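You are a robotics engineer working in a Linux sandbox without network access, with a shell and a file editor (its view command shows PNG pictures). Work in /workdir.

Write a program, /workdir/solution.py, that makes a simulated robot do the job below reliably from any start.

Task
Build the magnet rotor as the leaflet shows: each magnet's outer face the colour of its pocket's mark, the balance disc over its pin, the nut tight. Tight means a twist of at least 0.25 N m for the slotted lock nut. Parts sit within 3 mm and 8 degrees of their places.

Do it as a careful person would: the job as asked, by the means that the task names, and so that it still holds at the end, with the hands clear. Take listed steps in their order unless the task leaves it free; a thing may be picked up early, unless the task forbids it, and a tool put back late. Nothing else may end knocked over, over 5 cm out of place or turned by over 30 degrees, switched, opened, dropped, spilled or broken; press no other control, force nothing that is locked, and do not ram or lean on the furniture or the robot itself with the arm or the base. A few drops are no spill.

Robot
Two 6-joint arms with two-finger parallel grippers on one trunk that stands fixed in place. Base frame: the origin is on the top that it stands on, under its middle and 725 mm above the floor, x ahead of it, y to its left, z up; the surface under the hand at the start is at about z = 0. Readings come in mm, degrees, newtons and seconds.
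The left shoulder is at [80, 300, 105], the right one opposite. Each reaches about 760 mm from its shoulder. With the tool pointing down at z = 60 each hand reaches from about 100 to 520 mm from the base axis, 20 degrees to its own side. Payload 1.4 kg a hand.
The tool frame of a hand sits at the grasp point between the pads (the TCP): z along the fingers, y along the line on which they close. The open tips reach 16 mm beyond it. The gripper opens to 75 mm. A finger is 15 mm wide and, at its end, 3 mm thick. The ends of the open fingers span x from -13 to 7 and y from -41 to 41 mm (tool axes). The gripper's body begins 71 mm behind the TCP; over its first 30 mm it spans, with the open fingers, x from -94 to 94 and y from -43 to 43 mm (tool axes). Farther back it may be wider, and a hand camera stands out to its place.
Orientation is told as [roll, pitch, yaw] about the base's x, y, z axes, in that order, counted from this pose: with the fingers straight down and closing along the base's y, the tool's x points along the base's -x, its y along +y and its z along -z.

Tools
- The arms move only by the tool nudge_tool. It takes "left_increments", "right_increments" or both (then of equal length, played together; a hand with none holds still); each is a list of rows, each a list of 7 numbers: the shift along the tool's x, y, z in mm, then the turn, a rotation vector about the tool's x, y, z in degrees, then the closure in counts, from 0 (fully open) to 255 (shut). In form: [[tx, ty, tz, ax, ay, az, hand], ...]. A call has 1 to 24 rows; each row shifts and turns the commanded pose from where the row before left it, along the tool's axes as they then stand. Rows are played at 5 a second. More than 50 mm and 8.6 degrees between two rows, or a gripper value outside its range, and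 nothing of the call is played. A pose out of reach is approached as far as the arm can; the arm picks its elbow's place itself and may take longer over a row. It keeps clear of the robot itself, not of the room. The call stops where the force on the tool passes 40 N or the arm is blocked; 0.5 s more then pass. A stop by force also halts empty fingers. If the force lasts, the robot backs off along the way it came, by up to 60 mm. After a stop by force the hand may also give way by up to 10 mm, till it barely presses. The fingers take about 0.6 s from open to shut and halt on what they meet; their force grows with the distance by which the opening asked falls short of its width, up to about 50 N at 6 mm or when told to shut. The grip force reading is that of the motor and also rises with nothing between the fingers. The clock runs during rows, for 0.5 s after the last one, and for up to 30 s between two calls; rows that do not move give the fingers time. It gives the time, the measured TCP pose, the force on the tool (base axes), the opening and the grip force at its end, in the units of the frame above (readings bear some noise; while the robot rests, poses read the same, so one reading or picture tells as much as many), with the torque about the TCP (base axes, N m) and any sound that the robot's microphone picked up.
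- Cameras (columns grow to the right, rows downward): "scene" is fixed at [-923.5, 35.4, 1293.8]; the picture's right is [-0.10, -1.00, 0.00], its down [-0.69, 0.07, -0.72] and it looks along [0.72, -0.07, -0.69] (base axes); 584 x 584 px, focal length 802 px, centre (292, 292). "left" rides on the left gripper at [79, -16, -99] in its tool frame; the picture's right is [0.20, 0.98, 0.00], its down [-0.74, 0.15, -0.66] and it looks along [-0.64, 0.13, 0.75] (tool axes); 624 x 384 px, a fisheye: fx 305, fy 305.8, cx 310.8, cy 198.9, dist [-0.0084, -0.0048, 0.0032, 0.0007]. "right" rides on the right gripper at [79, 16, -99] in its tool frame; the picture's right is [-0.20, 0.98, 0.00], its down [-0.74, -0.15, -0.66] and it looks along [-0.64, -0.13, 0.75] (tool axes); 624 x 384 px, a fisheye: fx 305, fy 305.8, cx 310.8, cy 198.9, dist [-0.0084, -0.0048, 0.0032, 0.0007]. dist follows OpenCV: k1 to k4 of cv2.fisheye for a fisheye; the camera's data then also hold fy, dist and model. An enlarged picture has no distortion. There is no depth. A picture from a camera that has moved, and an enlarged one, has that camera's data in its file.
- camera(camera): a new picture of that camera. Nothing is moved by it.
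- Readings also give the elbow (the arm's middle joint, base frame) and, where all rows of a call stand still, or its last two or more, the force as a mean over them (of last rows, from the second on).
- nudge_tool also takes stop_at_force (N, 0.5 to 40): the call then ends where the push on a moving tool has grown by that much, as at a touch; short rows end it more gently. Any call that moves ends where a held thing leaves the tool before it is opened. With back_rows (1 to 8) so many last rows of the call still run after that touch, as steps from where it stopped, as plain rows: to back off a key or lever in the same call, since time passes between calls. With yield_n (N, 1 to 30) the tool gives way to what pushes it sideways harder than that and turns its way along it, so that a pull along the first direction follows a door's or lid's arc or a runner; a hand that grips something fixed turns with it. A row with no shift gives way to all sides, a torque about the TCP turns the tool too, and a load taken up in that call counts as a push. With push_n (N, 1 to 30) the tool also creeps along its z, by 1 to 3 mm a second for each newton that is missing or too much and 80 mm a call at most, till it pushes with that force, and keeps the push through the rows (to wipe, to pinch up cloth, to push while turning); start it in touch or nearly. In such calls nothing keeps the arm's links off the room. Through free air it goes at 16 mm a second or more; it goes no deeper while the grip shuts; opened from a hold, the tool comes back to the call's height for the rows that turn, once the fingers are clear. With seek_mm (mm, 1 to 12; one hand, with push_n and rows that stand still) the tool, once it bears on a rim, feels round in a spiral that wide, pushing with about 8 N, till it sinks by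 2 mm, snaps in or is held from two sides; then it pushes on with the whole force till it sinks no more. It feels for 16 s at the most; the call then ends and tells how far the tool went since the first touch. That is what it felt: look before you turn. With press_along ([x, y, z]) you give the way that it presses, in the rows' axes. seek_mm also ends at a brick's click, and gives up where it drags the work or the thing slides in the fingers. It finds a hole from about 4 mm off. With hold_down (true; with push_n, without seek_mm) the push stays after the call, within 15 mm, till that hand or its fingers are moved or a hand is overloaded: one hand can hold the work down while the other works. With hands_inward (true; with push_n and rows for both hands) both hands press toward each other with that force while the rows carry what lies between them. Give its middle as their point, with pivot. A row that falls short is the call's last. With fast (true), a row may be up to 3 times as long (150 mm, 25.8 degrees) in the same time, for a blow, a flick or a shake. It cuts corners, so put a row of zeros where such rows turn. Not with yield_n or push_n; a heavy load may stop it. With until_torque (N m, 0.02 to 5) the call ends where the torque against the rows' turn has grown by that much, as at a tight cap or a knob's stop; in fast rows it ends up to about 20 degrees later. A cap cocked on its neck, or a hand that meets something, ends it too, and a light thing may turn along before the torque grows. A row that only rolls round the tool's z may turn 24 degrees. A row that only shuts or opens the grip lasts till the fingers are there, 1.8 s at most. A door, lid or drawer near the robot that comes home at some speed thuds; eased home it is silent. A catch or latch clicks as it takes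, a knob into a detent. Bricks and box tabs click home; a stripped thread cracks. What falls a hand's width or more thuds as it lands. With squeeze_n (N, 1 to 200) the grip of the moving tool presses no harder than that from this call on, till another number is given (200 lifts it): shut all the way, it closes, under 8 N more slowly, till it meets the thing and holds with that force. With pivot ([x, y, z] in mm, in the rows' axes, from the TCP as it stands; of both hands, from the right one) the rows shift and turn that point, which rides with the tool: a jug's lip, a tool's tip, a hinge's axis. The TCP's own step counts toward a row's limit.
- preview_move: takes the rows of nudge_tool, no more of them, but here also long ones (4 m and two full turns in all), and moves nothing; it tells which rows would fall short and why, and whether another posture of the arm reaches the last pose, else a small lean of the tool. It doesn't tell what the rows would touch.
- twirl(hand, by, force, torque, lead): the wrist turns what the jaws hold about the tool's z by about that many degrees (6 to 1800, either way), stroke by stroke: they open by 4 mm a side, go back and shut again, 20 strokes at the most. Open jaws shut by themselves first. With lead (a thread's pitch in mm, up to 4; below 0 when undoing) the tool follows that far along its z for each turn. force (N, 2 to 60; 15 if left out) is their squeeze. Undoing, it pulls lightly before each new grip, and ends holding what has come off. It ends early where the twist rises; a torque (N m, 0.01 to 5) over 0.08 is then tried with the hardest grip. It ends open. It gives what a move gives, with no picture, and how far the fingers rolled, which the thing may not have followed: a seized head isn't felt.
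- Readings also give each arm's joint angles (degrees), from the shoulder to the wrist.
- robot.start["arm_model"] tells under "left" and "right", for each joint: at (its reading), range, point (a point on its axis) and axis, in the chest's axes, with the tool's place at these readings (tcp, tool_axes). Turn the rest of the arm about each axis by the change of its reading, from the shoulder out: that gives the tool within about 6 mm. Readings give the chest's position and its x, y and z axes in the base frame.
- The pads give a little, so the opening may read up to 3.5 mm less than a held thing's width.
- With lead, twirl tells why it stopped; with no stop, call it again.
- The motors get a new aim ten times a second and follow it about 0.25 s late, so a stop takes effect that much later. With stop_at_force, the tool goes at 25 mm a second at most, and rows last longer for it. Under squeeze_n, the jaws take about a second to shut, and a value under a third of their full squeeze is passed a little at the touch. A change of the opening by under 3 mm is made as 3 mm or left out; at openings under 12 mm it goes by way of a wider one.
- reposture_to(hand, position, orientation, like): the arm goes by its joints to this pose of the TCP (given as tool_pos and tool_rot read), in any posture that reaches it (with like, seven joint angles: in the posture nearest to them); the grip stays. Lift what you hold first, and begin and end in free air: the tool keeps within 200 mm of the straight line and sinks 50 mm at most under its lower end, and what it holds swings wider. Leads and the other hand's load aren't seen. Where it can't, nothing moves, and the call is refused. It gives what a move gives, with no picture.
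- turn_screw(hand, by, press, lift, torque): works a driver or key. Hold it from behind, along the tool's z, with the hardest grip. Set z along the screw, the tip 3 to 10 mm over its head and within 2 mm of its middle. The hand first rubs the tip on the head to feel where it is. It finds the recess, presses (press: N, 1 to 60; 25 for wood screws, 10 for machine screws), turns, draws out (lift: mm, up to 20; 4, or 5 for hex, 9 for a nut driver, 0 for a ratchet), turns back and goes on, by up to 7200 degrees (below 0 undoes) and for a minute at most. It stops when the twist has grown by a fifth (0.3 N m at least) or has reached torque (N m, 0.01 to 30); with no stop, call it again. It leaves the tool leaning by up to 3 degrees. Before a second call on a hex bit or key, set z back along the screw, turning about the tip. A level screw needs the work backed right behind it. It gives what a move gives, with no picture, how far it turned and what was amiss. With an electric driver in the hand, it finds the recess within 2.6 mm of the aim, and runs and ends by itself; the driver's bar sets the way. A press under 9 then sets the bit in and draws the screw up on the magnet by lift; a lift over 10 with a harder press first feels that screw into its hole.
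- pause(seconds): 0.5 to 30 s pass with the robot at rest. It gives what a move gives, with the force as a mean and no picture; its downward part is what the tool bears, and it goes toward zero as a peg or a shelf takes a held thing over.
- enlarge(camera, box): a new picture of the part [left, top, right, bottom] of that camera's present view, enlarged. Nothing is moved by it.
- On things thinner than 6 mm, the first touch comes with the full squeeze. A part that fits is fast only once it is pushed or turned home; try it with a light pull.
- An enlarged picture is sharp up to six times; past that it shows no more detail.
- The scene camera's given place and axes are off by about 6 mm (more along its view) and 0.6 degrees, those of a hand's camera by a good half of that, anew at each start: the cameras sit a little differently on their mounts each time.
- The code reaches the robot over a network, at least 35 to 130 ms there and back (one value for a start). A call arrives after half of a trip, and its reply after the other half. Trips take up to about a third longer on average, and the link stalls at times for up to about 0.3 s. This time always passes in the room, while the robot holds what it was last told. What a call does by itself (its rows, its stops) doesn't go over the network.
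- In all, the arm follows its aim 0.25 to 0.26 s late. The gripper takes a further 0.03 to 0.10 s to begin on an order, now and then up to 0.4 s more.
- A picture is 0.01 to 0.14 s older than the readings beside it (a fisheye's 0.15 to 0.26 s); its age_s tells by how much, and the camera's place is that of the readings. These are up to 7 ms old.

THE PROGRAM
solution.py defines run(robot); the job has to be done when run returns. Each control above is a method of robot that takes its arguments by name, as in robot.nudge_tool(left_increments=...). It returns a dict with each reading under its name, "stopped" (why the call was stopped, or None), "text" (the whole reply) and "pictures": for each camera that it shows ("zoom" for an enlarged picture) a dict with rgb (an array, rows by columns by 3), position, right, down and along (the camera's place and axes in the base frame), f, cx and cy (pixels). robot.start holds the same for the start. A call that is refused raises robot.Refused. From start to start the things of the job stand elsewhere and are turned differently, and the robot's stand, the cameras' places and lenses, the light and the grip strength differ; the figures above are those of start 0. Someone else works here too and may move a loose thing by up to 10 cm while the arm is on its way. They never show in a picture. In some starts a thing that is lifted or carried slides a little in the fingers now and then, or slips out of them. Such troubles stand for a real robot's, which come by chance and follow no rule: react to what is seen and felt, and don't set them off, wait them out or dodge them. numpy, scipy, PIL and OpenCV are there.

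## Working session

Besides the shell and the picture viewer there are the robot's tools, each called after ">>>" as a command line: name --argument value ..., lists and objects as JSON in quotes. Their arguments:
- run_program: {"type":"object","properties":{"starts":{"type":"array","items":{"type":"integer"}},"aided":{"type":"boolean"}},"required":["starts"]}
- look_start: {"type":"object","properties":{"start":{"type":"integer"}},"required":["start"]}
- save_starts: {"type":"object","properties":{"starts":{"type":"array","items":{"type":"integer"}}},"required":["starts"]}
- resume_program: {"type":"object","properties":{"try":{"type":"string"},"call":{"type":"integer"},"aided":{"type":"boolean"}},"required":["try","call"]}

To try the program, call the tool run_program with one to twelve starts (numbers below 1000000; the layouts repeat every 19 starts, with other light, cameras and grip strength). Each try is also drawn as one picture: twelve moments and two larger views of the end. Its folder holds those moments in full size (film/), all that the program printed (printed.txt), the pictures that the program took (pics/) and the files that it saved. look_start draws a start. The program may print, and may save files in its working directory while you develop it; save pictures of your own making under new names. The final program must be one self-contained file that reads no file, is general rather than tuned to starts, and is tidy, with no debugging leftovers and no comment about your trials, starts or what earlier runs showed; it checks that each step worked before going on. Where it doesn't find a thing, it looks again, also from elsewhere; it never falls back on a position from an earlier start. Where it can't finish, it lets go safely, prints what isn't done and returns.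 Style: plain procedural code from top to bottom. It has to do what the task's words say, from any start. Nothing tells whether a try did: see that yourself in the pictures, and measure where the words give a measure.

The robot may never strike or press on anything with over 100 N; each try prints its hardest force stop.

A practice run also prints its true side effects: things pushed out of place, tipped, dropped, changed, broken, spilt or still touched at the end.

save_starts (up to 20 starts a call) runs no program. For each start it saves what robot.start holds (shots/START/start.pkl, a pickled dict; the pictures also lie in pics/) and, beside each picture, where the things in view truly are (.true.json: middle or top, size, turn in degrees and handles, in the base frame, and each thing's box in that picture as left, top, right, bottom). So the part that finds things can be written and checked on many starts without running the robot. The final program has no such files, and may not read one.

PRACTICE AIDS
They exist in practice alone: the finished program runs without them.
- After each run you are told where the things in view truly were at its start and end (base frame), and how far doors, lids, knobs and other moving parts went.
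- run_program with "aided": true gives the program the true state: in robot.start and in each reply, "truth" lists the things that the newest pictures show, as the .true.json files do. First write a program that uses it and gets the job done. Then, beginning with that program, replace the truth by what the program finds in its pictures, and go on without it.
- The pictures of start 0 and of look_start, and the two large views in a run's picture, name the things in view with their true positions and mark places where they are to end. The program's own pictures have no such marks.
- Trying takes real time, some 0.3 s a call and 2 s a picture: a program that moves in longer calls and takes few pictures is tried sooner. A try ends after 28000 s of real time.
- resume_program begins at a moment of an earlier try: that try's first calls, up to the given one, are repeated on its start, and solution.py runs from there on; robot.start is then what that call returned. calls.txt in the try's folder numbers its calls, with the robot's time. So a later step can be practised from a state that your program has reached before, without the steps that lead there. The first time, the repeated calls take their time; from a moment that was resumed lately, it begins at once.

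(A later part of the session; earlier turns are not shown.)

View /workdir/tmp/m.png

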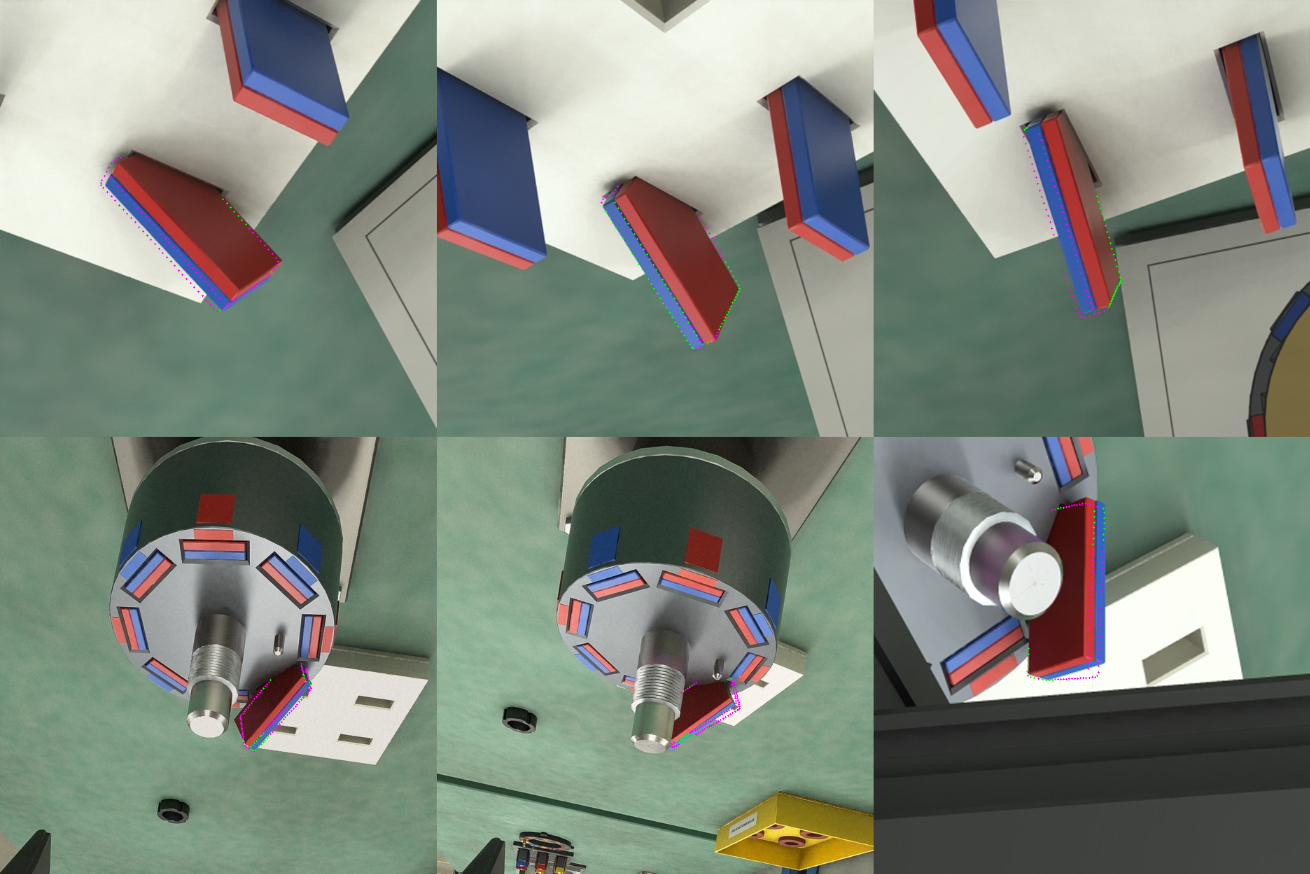

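```bash
cd /workdir && wc -l parts/*.py && cat parts/p1_geom.py parts/p2_motion.py
```

```text
  207 parts/p1_geom.py
  252 parts/p2_motion.py
  171 parts/p3_models.py
  450 parts/p4_vision.py
  288 parts/p5_search.py
  395 parts/p6_handling.py
  254 parts/p7_job.py
 2017 total
"""Builds the magnet rotor: red-marked pockets, blue-marked pockets, balance disc, lock nut.

Lengths are in mm and angles in degrees. A pose is a 4 x 4 matrix in the base frame.
The arms' readings are only roughly true, so every part is measured with the hand's own
camera, by fitting its edges, right before it is gripped or set down.
"""
import itertools

import cv2
import numpy as np
from numpy.linalg import inv, norm
from scipy.optimize import least_squares, linear_sum_assignment
from scipy.spatial import ConvexHull
from scipy.spatial.transform import Rotation

# The robot.
DOWN = np.diag([-1.0, 1.0, -1.0])            # tool axes with the fingers straight down
SHOULDER = np.array([20.0, 0.0, 105.0])      # from the foot of an arm
UPPER_ARM = np.array([0.0, 0.0, 264.0])
FOREARM = np.array([245.0, 0.0, 60.0])
WRIST_DROP = np.array([0.0, 0.0, -74.0])
WRIST = np.array([-44.0, 0.0, -166.3])       # where the last two axes meet, in the tool frame
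LOW = np.array([-140.0, -86.0, 16.0, -87.0, -85.0, -116.0])
HIGH = np.array([140.0, 116.0, 172.0, 87.0, 85.0, 116.0])
FRICTION = np.array([0.2, 0.5, 0.65, 0.5, 0.65, 0.35])   # degrees by which a joint trails its command
STIFFNESS = np.array([80.0, 80.0, 80.0, 10.0, 10.0, 10.0])   # N m to the radian
ROW_GRAIN = np.repeat([0.1, 0.01], 3)        # the robot takes a row's shift and turn no finer than this
TUCKED = np.array([0.0, -35.0, 100.0, 82.0, 0.0, 0.0])
PARKED = np.array([0.0, -25.0, 75.0, 84.0, 0.0, 0.0])    # the hand is above everything
OPEN = 75.0
HOVER = 45.0
TIP_CORNERS = np.array([[6.5, 0.0, 16.0], [-5.0, 0.0, 16.0]])
FINGER = [(5, 1.5, 14, 2), (-3.5, 1.5, 14, 2), (4, 2.3, 5, 3.5), (-10, 2.3, 5, 3.5), (2.5, 3.5, -7, 5),
          (-19, 3.5, -7, 5), (0, 7, -22, 8), (-15, 7, -22, 8), (-29, 7, -22, 8), (-4, 12, -40, 13),
          (-24, 12, -40, 13), (-46, 10, -40, 13), (-6, 15, -58, 18), (-35, 15, -58, 18), (-62, 10, -55, 16),
          (-85, 10, -55, 16)]                # spheres: x, distance outside the pad, z, radius
PALM = [[-22, -24, -82, 24], [-22, 24, -82, 24], [-74, -24, -82, 24], [-74, 24, -82, 24], [-44, 0, -120, 42]]
LINK_RADIUS = 48.0
# The room kept round the trunk and round an arm's foot: half sizes, corner radius, bottom and top.
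TRUNK = [(0, 0, 58, -50, 55), (0, 0, 46, -50, 900)]
FOOT = [(0, 75, 43, -50, 58), (0, 0, 67, -50, 135), (0, 0, 55, -50, 250)]

# The parts. Each has its frame in the middle of its underside, the core in that of its top face.
CORE_TOP = 99.0
SHAFT_TOP = 52.0                             # above the core's top, as are the next three
NUT_CATCH = 24.0                             # where the thread takes hold of the nut
PIN_TOP = 10.0
HUB_TOP = 18.0
POCKET_RADIUS = 44.0
PIN_RADIUS = 29.0
MAGNET = np.array([8.0, 26.0, 45.0])         # the red face looks along +x
HOLDER_TOP = 19.0
SLOT_FLOOR = 4.5
PLATE_TOP = 5.0
NUT_HEIGHT = 13.0
PITCH = 1.5
FIRM_TWIST = 0.35                            # N m: the 0.25 asked for, and what the joints' friction may add
RELEASE_DEPTH = 22.0                         # from this deep in its pocket a magnet slides home


class Record:
    """A plain bundle of named values."""

    def __init__(self, **values):
        vars(self).update(values)


class Trouble(Exception):
    """An attempt that has failed."""


# ---------------------------------------------------------------- geometry

def turn(axis, degrees):
    """Rotation matrices about x, y or z (axis 0, 1 or 2)."""
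    angle = np.radians(degrees)
    i, j = (axis + 1) % 3, (axis + 2) % 3
    R = np.zeros(np.shape(angle) + (3, 3))
    R[..., axis, axis] = 1
    R[..., i, i] = R[..., j, j] = np.cos(angle)
    R[..., j, i] = np.sin(angle)
    R[..., i, j] = -np.sin(angle)
    return R


def frame(position=(0, 0, 0), R=np.eye(3)):
    T = np.zeros(np.shape(R)[:-2] + (4, 4))
    T[..., :3, :3], T[..., :3, 3], T[..., 3, 3] = R, position, 1
    return T


def flat(position, yaw=0.0):
    return frame(position, turn(2, yaw))


def carry(T, points):
    return np.asarray(points) @ T[:3, :3].T + T[:3, 3]


def shifted(T, by):
    return frame(T[..., :3, 3] + by, T[..., :3, :3])


def raised(T, height):
    return shifted(T, [0, 0, height])


def spun(T, point, yaw):
    """T turned about the upright through one of its points."""
    pivot = carry(T, point)
    return flat(pivot, yaw) @ frame(-pivot) @ T


def step_pose(step):
    """The pose for a shift and a rotation vector, six numbers in all; or many such."""
    return frame(step[..., :3], Rotation.from_rotvec(step[..., 3:], degrees=True).as_matrix())


def step_between(A, B):
    """The shift and the rotation vector that lead from A to B, in A's axes."""
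    D = inv(A) @ B
    return np.r_[D[:3, 3], Rotation.from_matrix(D[:3, :3]).as_rotvec(degrees=True)]


def blend(A, B, share):
    return A @ step_pose(share * step_between(A, B))


def heading(vector):
    return np.degrees(np.arctan2(vector[1], vector[0]))


def wrap(degrees):
    return (degrees + 180) % 360 - 180


def angle_between(a, b):
    return np.degrees(np.arccos(np.clip(a @ b / norm(a) / norm(b), -1, 1)))


def apart(a, b):
    """Distance on the bench between two points or poses."""
    a, b = (p[:2, 3] if np.ndim(p) == 2 else np.asarray(p)[:2] for p in (a, b))
    return norm(a - b)


def ring(radius, z, count, start=0.0):
    angle = np.radians(start + np.arange(count) * 360 / count)
    return np.column_stack([radius * np.cos(angle), radius * np.sin(angle), np.full(count, float(z))])


def leaning(yaw, lean):
    """Tool axes with the fingers pointing down and, by the lean, towards the yaw."""
    return turn(2, yaw) @ turn(1, -lean) @ DOWN


# ---------------------------------------------------------------- kinematics

def links(arm, q):
    """Elbow, end of the forearm and tool pose for one set of joint angles or for many."""
    q = np.moveaxis(np.asarray(q, float), -1, 0)
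    swing = turn(2, q[0])
    pitch = swing @ turn(1, q[1] + q[2] + q[3] - 180)
    elbow = arm.foot + swing @ SHOULDER + swing @ turn(1, q[1]) @ UPPER_ARM
    forearm_end = elbow + swing @ turn(1, q[1] + q[2] - 90) @ FOREARM
    R = pitch @ turn(0, q[4]) @ turn(2, q[5]) @ DOWN
    return elbow, forearm_end, frame(forearm_end + pitch @ WRIST_DROP - R @ WRIST, R)


def joints(arm, T):
    """Joint angles for one tool pose or for many; out of reach the elbow comes out straight."""
    wrist = T[..., :3, 3] + T[..., :3, :3] @ WRIST - arm.foot
    swing = np.arctan2(wrist[..., 1], wrist[..., 0])
    M = turn(2, -np.degrees(swing)) @ T[..., :3, :3] @ DOWN
    pitch = np.arctan2(M[..., 0, 2], M[..., 2, 2])
    out = np.hypot(wrist[..., 0], wrist[..., 1]) - SHOULDER[0] - WRIST_DROP[2] * np.sin(pitch)
    up = wrist[..., 2] - SHOULDER[2] - WRIST_DROP[2] * np.cos(pitch)
    a, b, span = norm(UPPER_ARM), norm(FOREARM), np.hypot(out, up)
    shoulder = np.arctan2(out, up) - np.arccos(np.clip((span**2 + a**2 - b**2) / (2 * span * a), -1, 1))
    elbow = np.arccos(np.clip((span**2 - a**2 - b**2) / (2 * a * b), -1, 1)) + np.arctan2(FOREARM[2], FOREARM[0])
    return np.degrees(np.stack([swing, shoulder, elbow, pitch + np.pi - shoulder - elbow,
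                                -np.arcsin(np.clip(M[..., 1, 2], -1, 1)),
                                np.arctan2(M[..., 1, 0], M[..., 1, 1])], -1))


def true_pose(arm, q, errors=None):
    """Where the tool truly is at these readings of the joints."""
    errors = arm.errors if errors is None else errors
    return links(arm, q + errors[:6])[2] @ frame(errors[6:])


def joints_for(arm, T):
    """The readings of the joints at which the tool truly is at T."""
    return joints(arm, T @ frame(-arm.errors[6:])) - arm.errors[:6]


def tool(arm):
    return true_pose(arm, joints(arm, arm.reading))


def slack(arm, poses):
    """Degrees left to the nearest joint limit; below zero where a pose is out of reach."""
    T = np.asarray(poses) @ frame(-arm.errors[6:])
    q = joints(arm, T)
    read = q - arm.errors[:6]
    bend = (np.minimum(q, read)[..., 2] - 24) / 3
    return np.minimum(np.minimum(read - LOW, HIGH - read).min(-1), bend)


# ---------------------------------------------------------------- clearance

def hand_spheres(arm, opening):
    """Spheres that fill the hand, as x, y, z and radius in the tool frame."""
    fingers = [[x, side * (opening / 2 + out), z, radius] for x, out, z, radius in FINGER for side in (-1, 1)]
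    camera = [[79, arm.mount[1, 3], -99, 18], [45, 0.7 * arm.mount[1, 3], -105, 12], [15, 0, -110, 14]]
    return np.array(fingers + camera + PALM, float)


def link_spheres(arm, q):
    """Centres of spheres of LINK_RADIUS along the links, and the tool poses."""
    elbow, forearm_end, T = links(arm, q)
    shoulder = arm.foot + turn(2, q[..., 0]) @ SHOULDER
    wrist = T[..., :3, 3] + T[..., :3, :3] @ WRIST
    outward = (turn(2, q[..., 0]) @ turn(1, q[..., 1:4].sum(-1) - 180))[..., 0]
    centres = [shoulder + s * (elbow - shoulder) for s in (0.4, 0.7, 1.0)]
    centres += [elbow + s * (forearm_end - elbow) for s in (0.25, 0.5, 0.75, 1.0)]
    return np.stack(centres + [wrist, wrist + 60 * outward], -2), T


def blocks_of(thing):
    """Upright rounded boxes round a thing: x, y, yaw, half sizes, corner radius, bottom, top."""
    T = thing.pose
    if T[2, 2] < 0.98:
        top = carry(T, thing.kind.hull)[:, 2].max()
        return [[*carry(T, thing.kind.middle)[:2], 0, 0, 0, thing.kind.radius, -50, top]]
    return [[*carry(T, [x, y, 0])[:2], heading(T[:3, 0]), half_x, half_y, radius, -50, T[2, 3] + top]
            for x, y, half_x, half_y, radius, top in thing.kind.blocks]


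def obstacles(cell, arm, spare):
    """Blocks round all that an arm may hit; the other arm is parked whenever this one moves."""
    other = cell.arms[arm is cell.arms[0]]
    centres, T = link_spheres(other, other.parked)
    spheres = [(centre, LINK_RADIUS) for centre in centres]
    spheres += [(centre, 70) for centre in carry(T, [[-20, 0, -30], [-50, 0, -90], [50, 0, -99]])]
    rows = [[x, y, 0, 0, 0, radius, z - radius, z + radius] for (x, y, z), radius in spheres]
    rows += [[0, 0, 0, *size] for size in TRUNK] + [[*other.foot[:2], 0, *size] for size in FOOT]
    for thing in cell.things:
        if thing is not spare and thing is not arm.load:
            rows += blocks_of(thing)
    return rows


def gaps(points, blocks):
    """Distance from each point to the nearest block or to the bench."""
    x, y, z = np.moveaxis(np.asarray(points, np.float32), -1, 0)
    least = z.copy()
    for bx, by, yaw, half_x, half_y, radius, bottom, top in np.array(blocks, np.float32):
        cos, sin = np.cos(np.radians(yaw)), np.sin(np.radians(yaw))
        u, v = abs((x - bx) * cos + (y - by) * sin) - half_x, abs((y - by) * cos - (x - bx) * sin) - half_y
        side = np.hypot(u.clip(0), v.clip(0)) + np.maximum(u, v).clip(max=0) - radius
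        level = np.maximum(z - top, bottom - z)
        least = np.minimum(least, np.hypot(side.clip(0), level.clip(0)) + np.maximum(side, level).clip(max=0))
    return least


def clearance(cell, arm, q, opening, spare=None, fine=False):
    """The smallest gap round the arm at each set of true joint angles.

    Fine work brings the fingertips close to things on purpose, so there their gaps count for more.
    """
    blocks = obstacles(cell, arm, spare)
    centres, T = link_spheres(arm, q)
    spheres = hand_spheres(arm, opening)
    if arm.load is not None and not fine:
        points = carry(arm.hold, arm.load.kind.hull)
        spheres = np.vstack([spheres, np.column_stack([points, np.zeros(len(points))])])
    points = np.einsum("nij,sj->nsi", T[:, :3, :3], spheres[:, :3]) + T[:, None, :3, 3]
    hand = gaps(points, blocks + [[*arm.foot[:2], 0, *size] for size in FOOT]) - spheres[:, 3]
    if fine:
        hand *= np.clip(25 / spheres[:, 3], 1, 10)
    return np.minimum(hand.min(1), gaps(centres, blocks).min(1) - LINK_RADIUS)


def comfort(cell, arm, poses, opening, rise=0.0, spare=None):
    """How easily the arm works at each tool pose and above it; below zero where it cannot."""
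    score = np.minimum(4 * np.minimum(slack(arm, poses), slack(arm, raised(poses, rise))) - 8, 25)
    for height in {0.0, rise}:
        fit = score > 0
        if fit.any():
            q = joints(arm, raised(poses[fit], height))
            score[fit] = np.minimum(score[fit], clearance(cell, arm, q, opening, spare, fine=True))
    return score


def within_reach(cell, arm, T):
    q = joints(arm, T[None])
    return slack(arm, T) > 0 and clearance(cell, arm, q, arm.width, fine=True)[0] > -2


# ---------------------------------------------------------------- moving

def listen(cell, reply):
    for arm in cell.arms:
        roll, pitch, yaw = reply[arm.name + "_tool_rot"]
        arm.reading = frame(reply[arm.name + "_tool_pos"], turn(2, yaw) @ turn(1, pitch) @ turn(0, roll) @ DOWN)
        arm.width = reply[arm.name + "_width"]
        arm.moment = np.array(reply[arm.name + "_moment"])


def play(cell, arm, path, rest=0, **options):
    """Command these sets of joint readings, one a row. Tells whether the arm got through them."""
    poses = list(links(arm, np.reshape(path, (-1, 6)))[2])
    poses += [poses[-1] if poses else arm.command] * rest
    closure = int(round(255 * (1 - arm.opening / OPEN)))
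    for first in range(0, len(poses), 24):
        rows, command = [], arm.command
        for T in poses[first:first + 24]:
            step = (step_between(command, T) / ROW_GRAIN).round() * ROW_GRAIN
            rows.append([*step.tolist(), closure])
            command = command @ step_pose(step)
        reply = cell.robot.nudge_tool(**{arm.name + "_increments": rows}, **options)
        listen(cell, reply)
        cut_short = bool(reply["stopped"]) or "out of reach" in reply["text"]
        arm.command = arm.reading if cut_short else command
        if arm.load is not None and arm.width < arm.grasp.width - 5:
            lose_load(cell, arm)
        if cut_short:
            return False
    return True


def lose_load(cell, arm):
    thing, arm.load, arm.sag = arm.load, None, arm.bare_sag
    mislay(cell, thing, tool(arm) @ arm.hold)
    raise Trouble(f"the {thing.kind.name} slipped out of the fingers")


def mislay(cell, thing, T):
    """Put a thing, last known to be near T, on the list of those to look for."""
    cell.things = [other for other in cell.things if thing not in (other, other.holder)]
    thing.pose, thing.holder, thing.sighting = T, None, None
    cell.missing.append(thing)


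def paced(arm, corners, millimetres, degrees):
    """Joint angles along the straight lines between these, spaced by the tool's travel."""
    path = []
    for a, b in zip(corners, corners[1:]):
        T = links(arm, np.linspace(a, b, 13))[2]
        steps = np.array([step_between(A, B) for A, B in zip(T, T[1:])])
        count = 12 * max(norm(steps[:, :3], axis=1).max() / millimetres, norm(steps[:, 3:], axis=1).max() / degrees)
        path += list(np.linspace(a, b, int(np.ceil(count)) + 1)[1:])
    return np.reshape(path, (-1, 6))


def swing(cell, arm, corners, millimetres=35.0, degrees=8.0, rest=1, **options):
    """Move by the joints through these readings."""
    aims, last = [joints(arm, arm.command)], joints(arm, arm.reading)
    for q in corners:
        lag = np.where(abs(q - last) > 0.15, FRICTION * np.sign(q - last), arm.lag)
        if (lag != arm.lag).any():
            aims.append(last + arm.sag + lag + 0.1 * (q - last))
        aims.append(q + arm.sag + lag)
        last, arm.lag = q, lag
    return play(cell, arm, paced(arm, aims, millimetres, degrees), rest, **options)


def glide(cell, arm, T, millimetres=10.0, rest=0, **options):
    """Move straight to a true tool pose."""
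    start = tool(arm)
    shares = np.linspace(0, 1, 2 + int(norm(T[:3, 3] - start[:3, 3]) / 25))[1:]
    return swing(cell, arm, [joints_for(arm, blend(start, T, s)) for s in shares], millimetres, 5.0, rest, **options)


def float_to(cell, arm, T, millimetres=10.0):
    """Glide through free air, learn from the miss how the arm sags, and make up for it."""
    goal = joints_for(arm, T)
    for _ in range(3):
        moving = abs(goal - joints(arm, arm.reading)) > 0.6
        glide(cell, arm, T, millimetres, rest=1)
        short = goal - joints(arm, arm.reading)
        say('float', step_between(T, tool(arm)), short * 10, moving * 1)
        if apart(T, tool(arm)) < 2.5 and abs(T[2, 3] - tool(arm)[2, 3]) < 2.5:
            return
        arm.sag += 0.8 * short.clip(-2.5, 2.5) * moving


def settle(cell, arm, T, tolerance, point=(0, 0, 0), tries=6):
    """Work against the joints' friction until a point of the tool frame lies where it would at T."""
    goal = joints_for(arm, T)
    for _ in range(tries):
        miss = (carry(T, point) - carry(tool(arm), point)) * [1, 1, 0.7]
        if norm(miss) < tolerance and norm(step_between(tool(arm), T)[3:]) < 1.5:
            return True
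        short = goal - joints(arm, arm.reading)
        pull = np.sign(short) * (joints(arm, arm.command) - joints(arm, arm.reading) - arm.sag)
        pull = np.where(abs(short) > 0.1, np.clip(pull, 0.6 * FRICTION, 3 * FRICTION), pull)
        arm.lag = np.sign(short) * pull
        play(cell, arm, [goal + arm.sag + arm.lag], rest=1)
    return False


def rated_way(cell, arm, corners):
    """A way through these joint readings, with its smallest gap and a cost for all that it passes closely."""
    path = np.vstack([np.linspace(a, b, 2 + int(abs(b - a).max())) for a, b in zip(corners, corners[1:])])
    gap = clearance(cell, arm, path + arm.errors[:6], arm.opening)
    return Record(corners=corners, least=gap.min(), tight=(gap < 25).sum(), cost=((25 - gap).clip(0)**3).sum())


def route(cell, arm, goal):
    """Joint readings through which the arm gets to the goal: as low a way as stays well clear.

    Where no plain arch will do, the corners of the best one are shifted by trial and error.
    """
    start, ways = joints(arm, arm.reading), []
    wanted = min(25.0, clearance(cell, arm, np.array([start, goal]) + arm.errors[:6], arm.opening).min() - 1)
    for shares in sorted(itertools.product((0, 0.08, 0.2, 0.4, 0.7, 1), repeat=2), key=sum):
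        arch = [q + share * np.r_[0, (PARKED - q)[1:5], 0] for q, share in zip((start, goal), shares)]
        ways.append(rated_way(cell, arm, [start, *arch, goal]))
        if ways[-1].least >= wanted and ways[-1].tight <= 8:
            return ways[-1].corners[1:]
    best = min(ways, key=lambda way: way.cost)
    for scatter in (3, 6, 12) * 100:
        if best.least < min(wanted, 15):
            arch = cell.chance.normal(best.corners[1:3], scatter).clip(LOW + [3, 3, 14, 3, 3, 3], HIGH - 3)
            best = min(best, rated_way(cell, arm, [start, *arch, goal]), key=lambda way: way.cost)
    if best.least < min(wanted, 5):
        raise Trouble(f"the {arm.name} arm finds no clear way")
    return best.corners[1:]


def travel(cell, arm, goal, opening=None):
    """Go through free air to these joint readings, and learn by how much the arm sags there."""
    if goal is not arm.parked:
        park(cell, cell.arms[arm is cell.arms[0]])
    arm.opening = arm.opening if opening is None else opening
    for _ in range(2):
        through = swing(cell, arm, route(cell, arm, goal), 35.0 if arm.load is None else 28.0, rest=2)
        trail = joints(arm, arm.command) - joints(arm, arm.reading) - arm.sag
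        say('travel', arm.name, goal, trail / FRICTION, arm.sag * 10)
        if not through or abs(trail).max() > 8:
            arm.command = arm.reading
            raise Trouble(f"the {arm.name} arm was stopped on its way")
        arm.lag = np.where(abs(trail) > 0.5 * FRICTION, FRICTION * np.sign(trail), arm.lag)
        excess = trail - trail.clip(-1.3 * FRICTION, 1.3 * FRICTION)
        arm.sag += excess
        if abs(excess).max() < 1:
            return


def set_opening(cell, arm, opening, **options):
    arm.opening = min(opening, OPEN)
    play(cell, arm, [], rest=3, **options)


def park(cell, arm):
    if abs(joints(arm, arm.reading) - arm.parked).max() > 5:
        travel(cell, arm, arm.parked)
```

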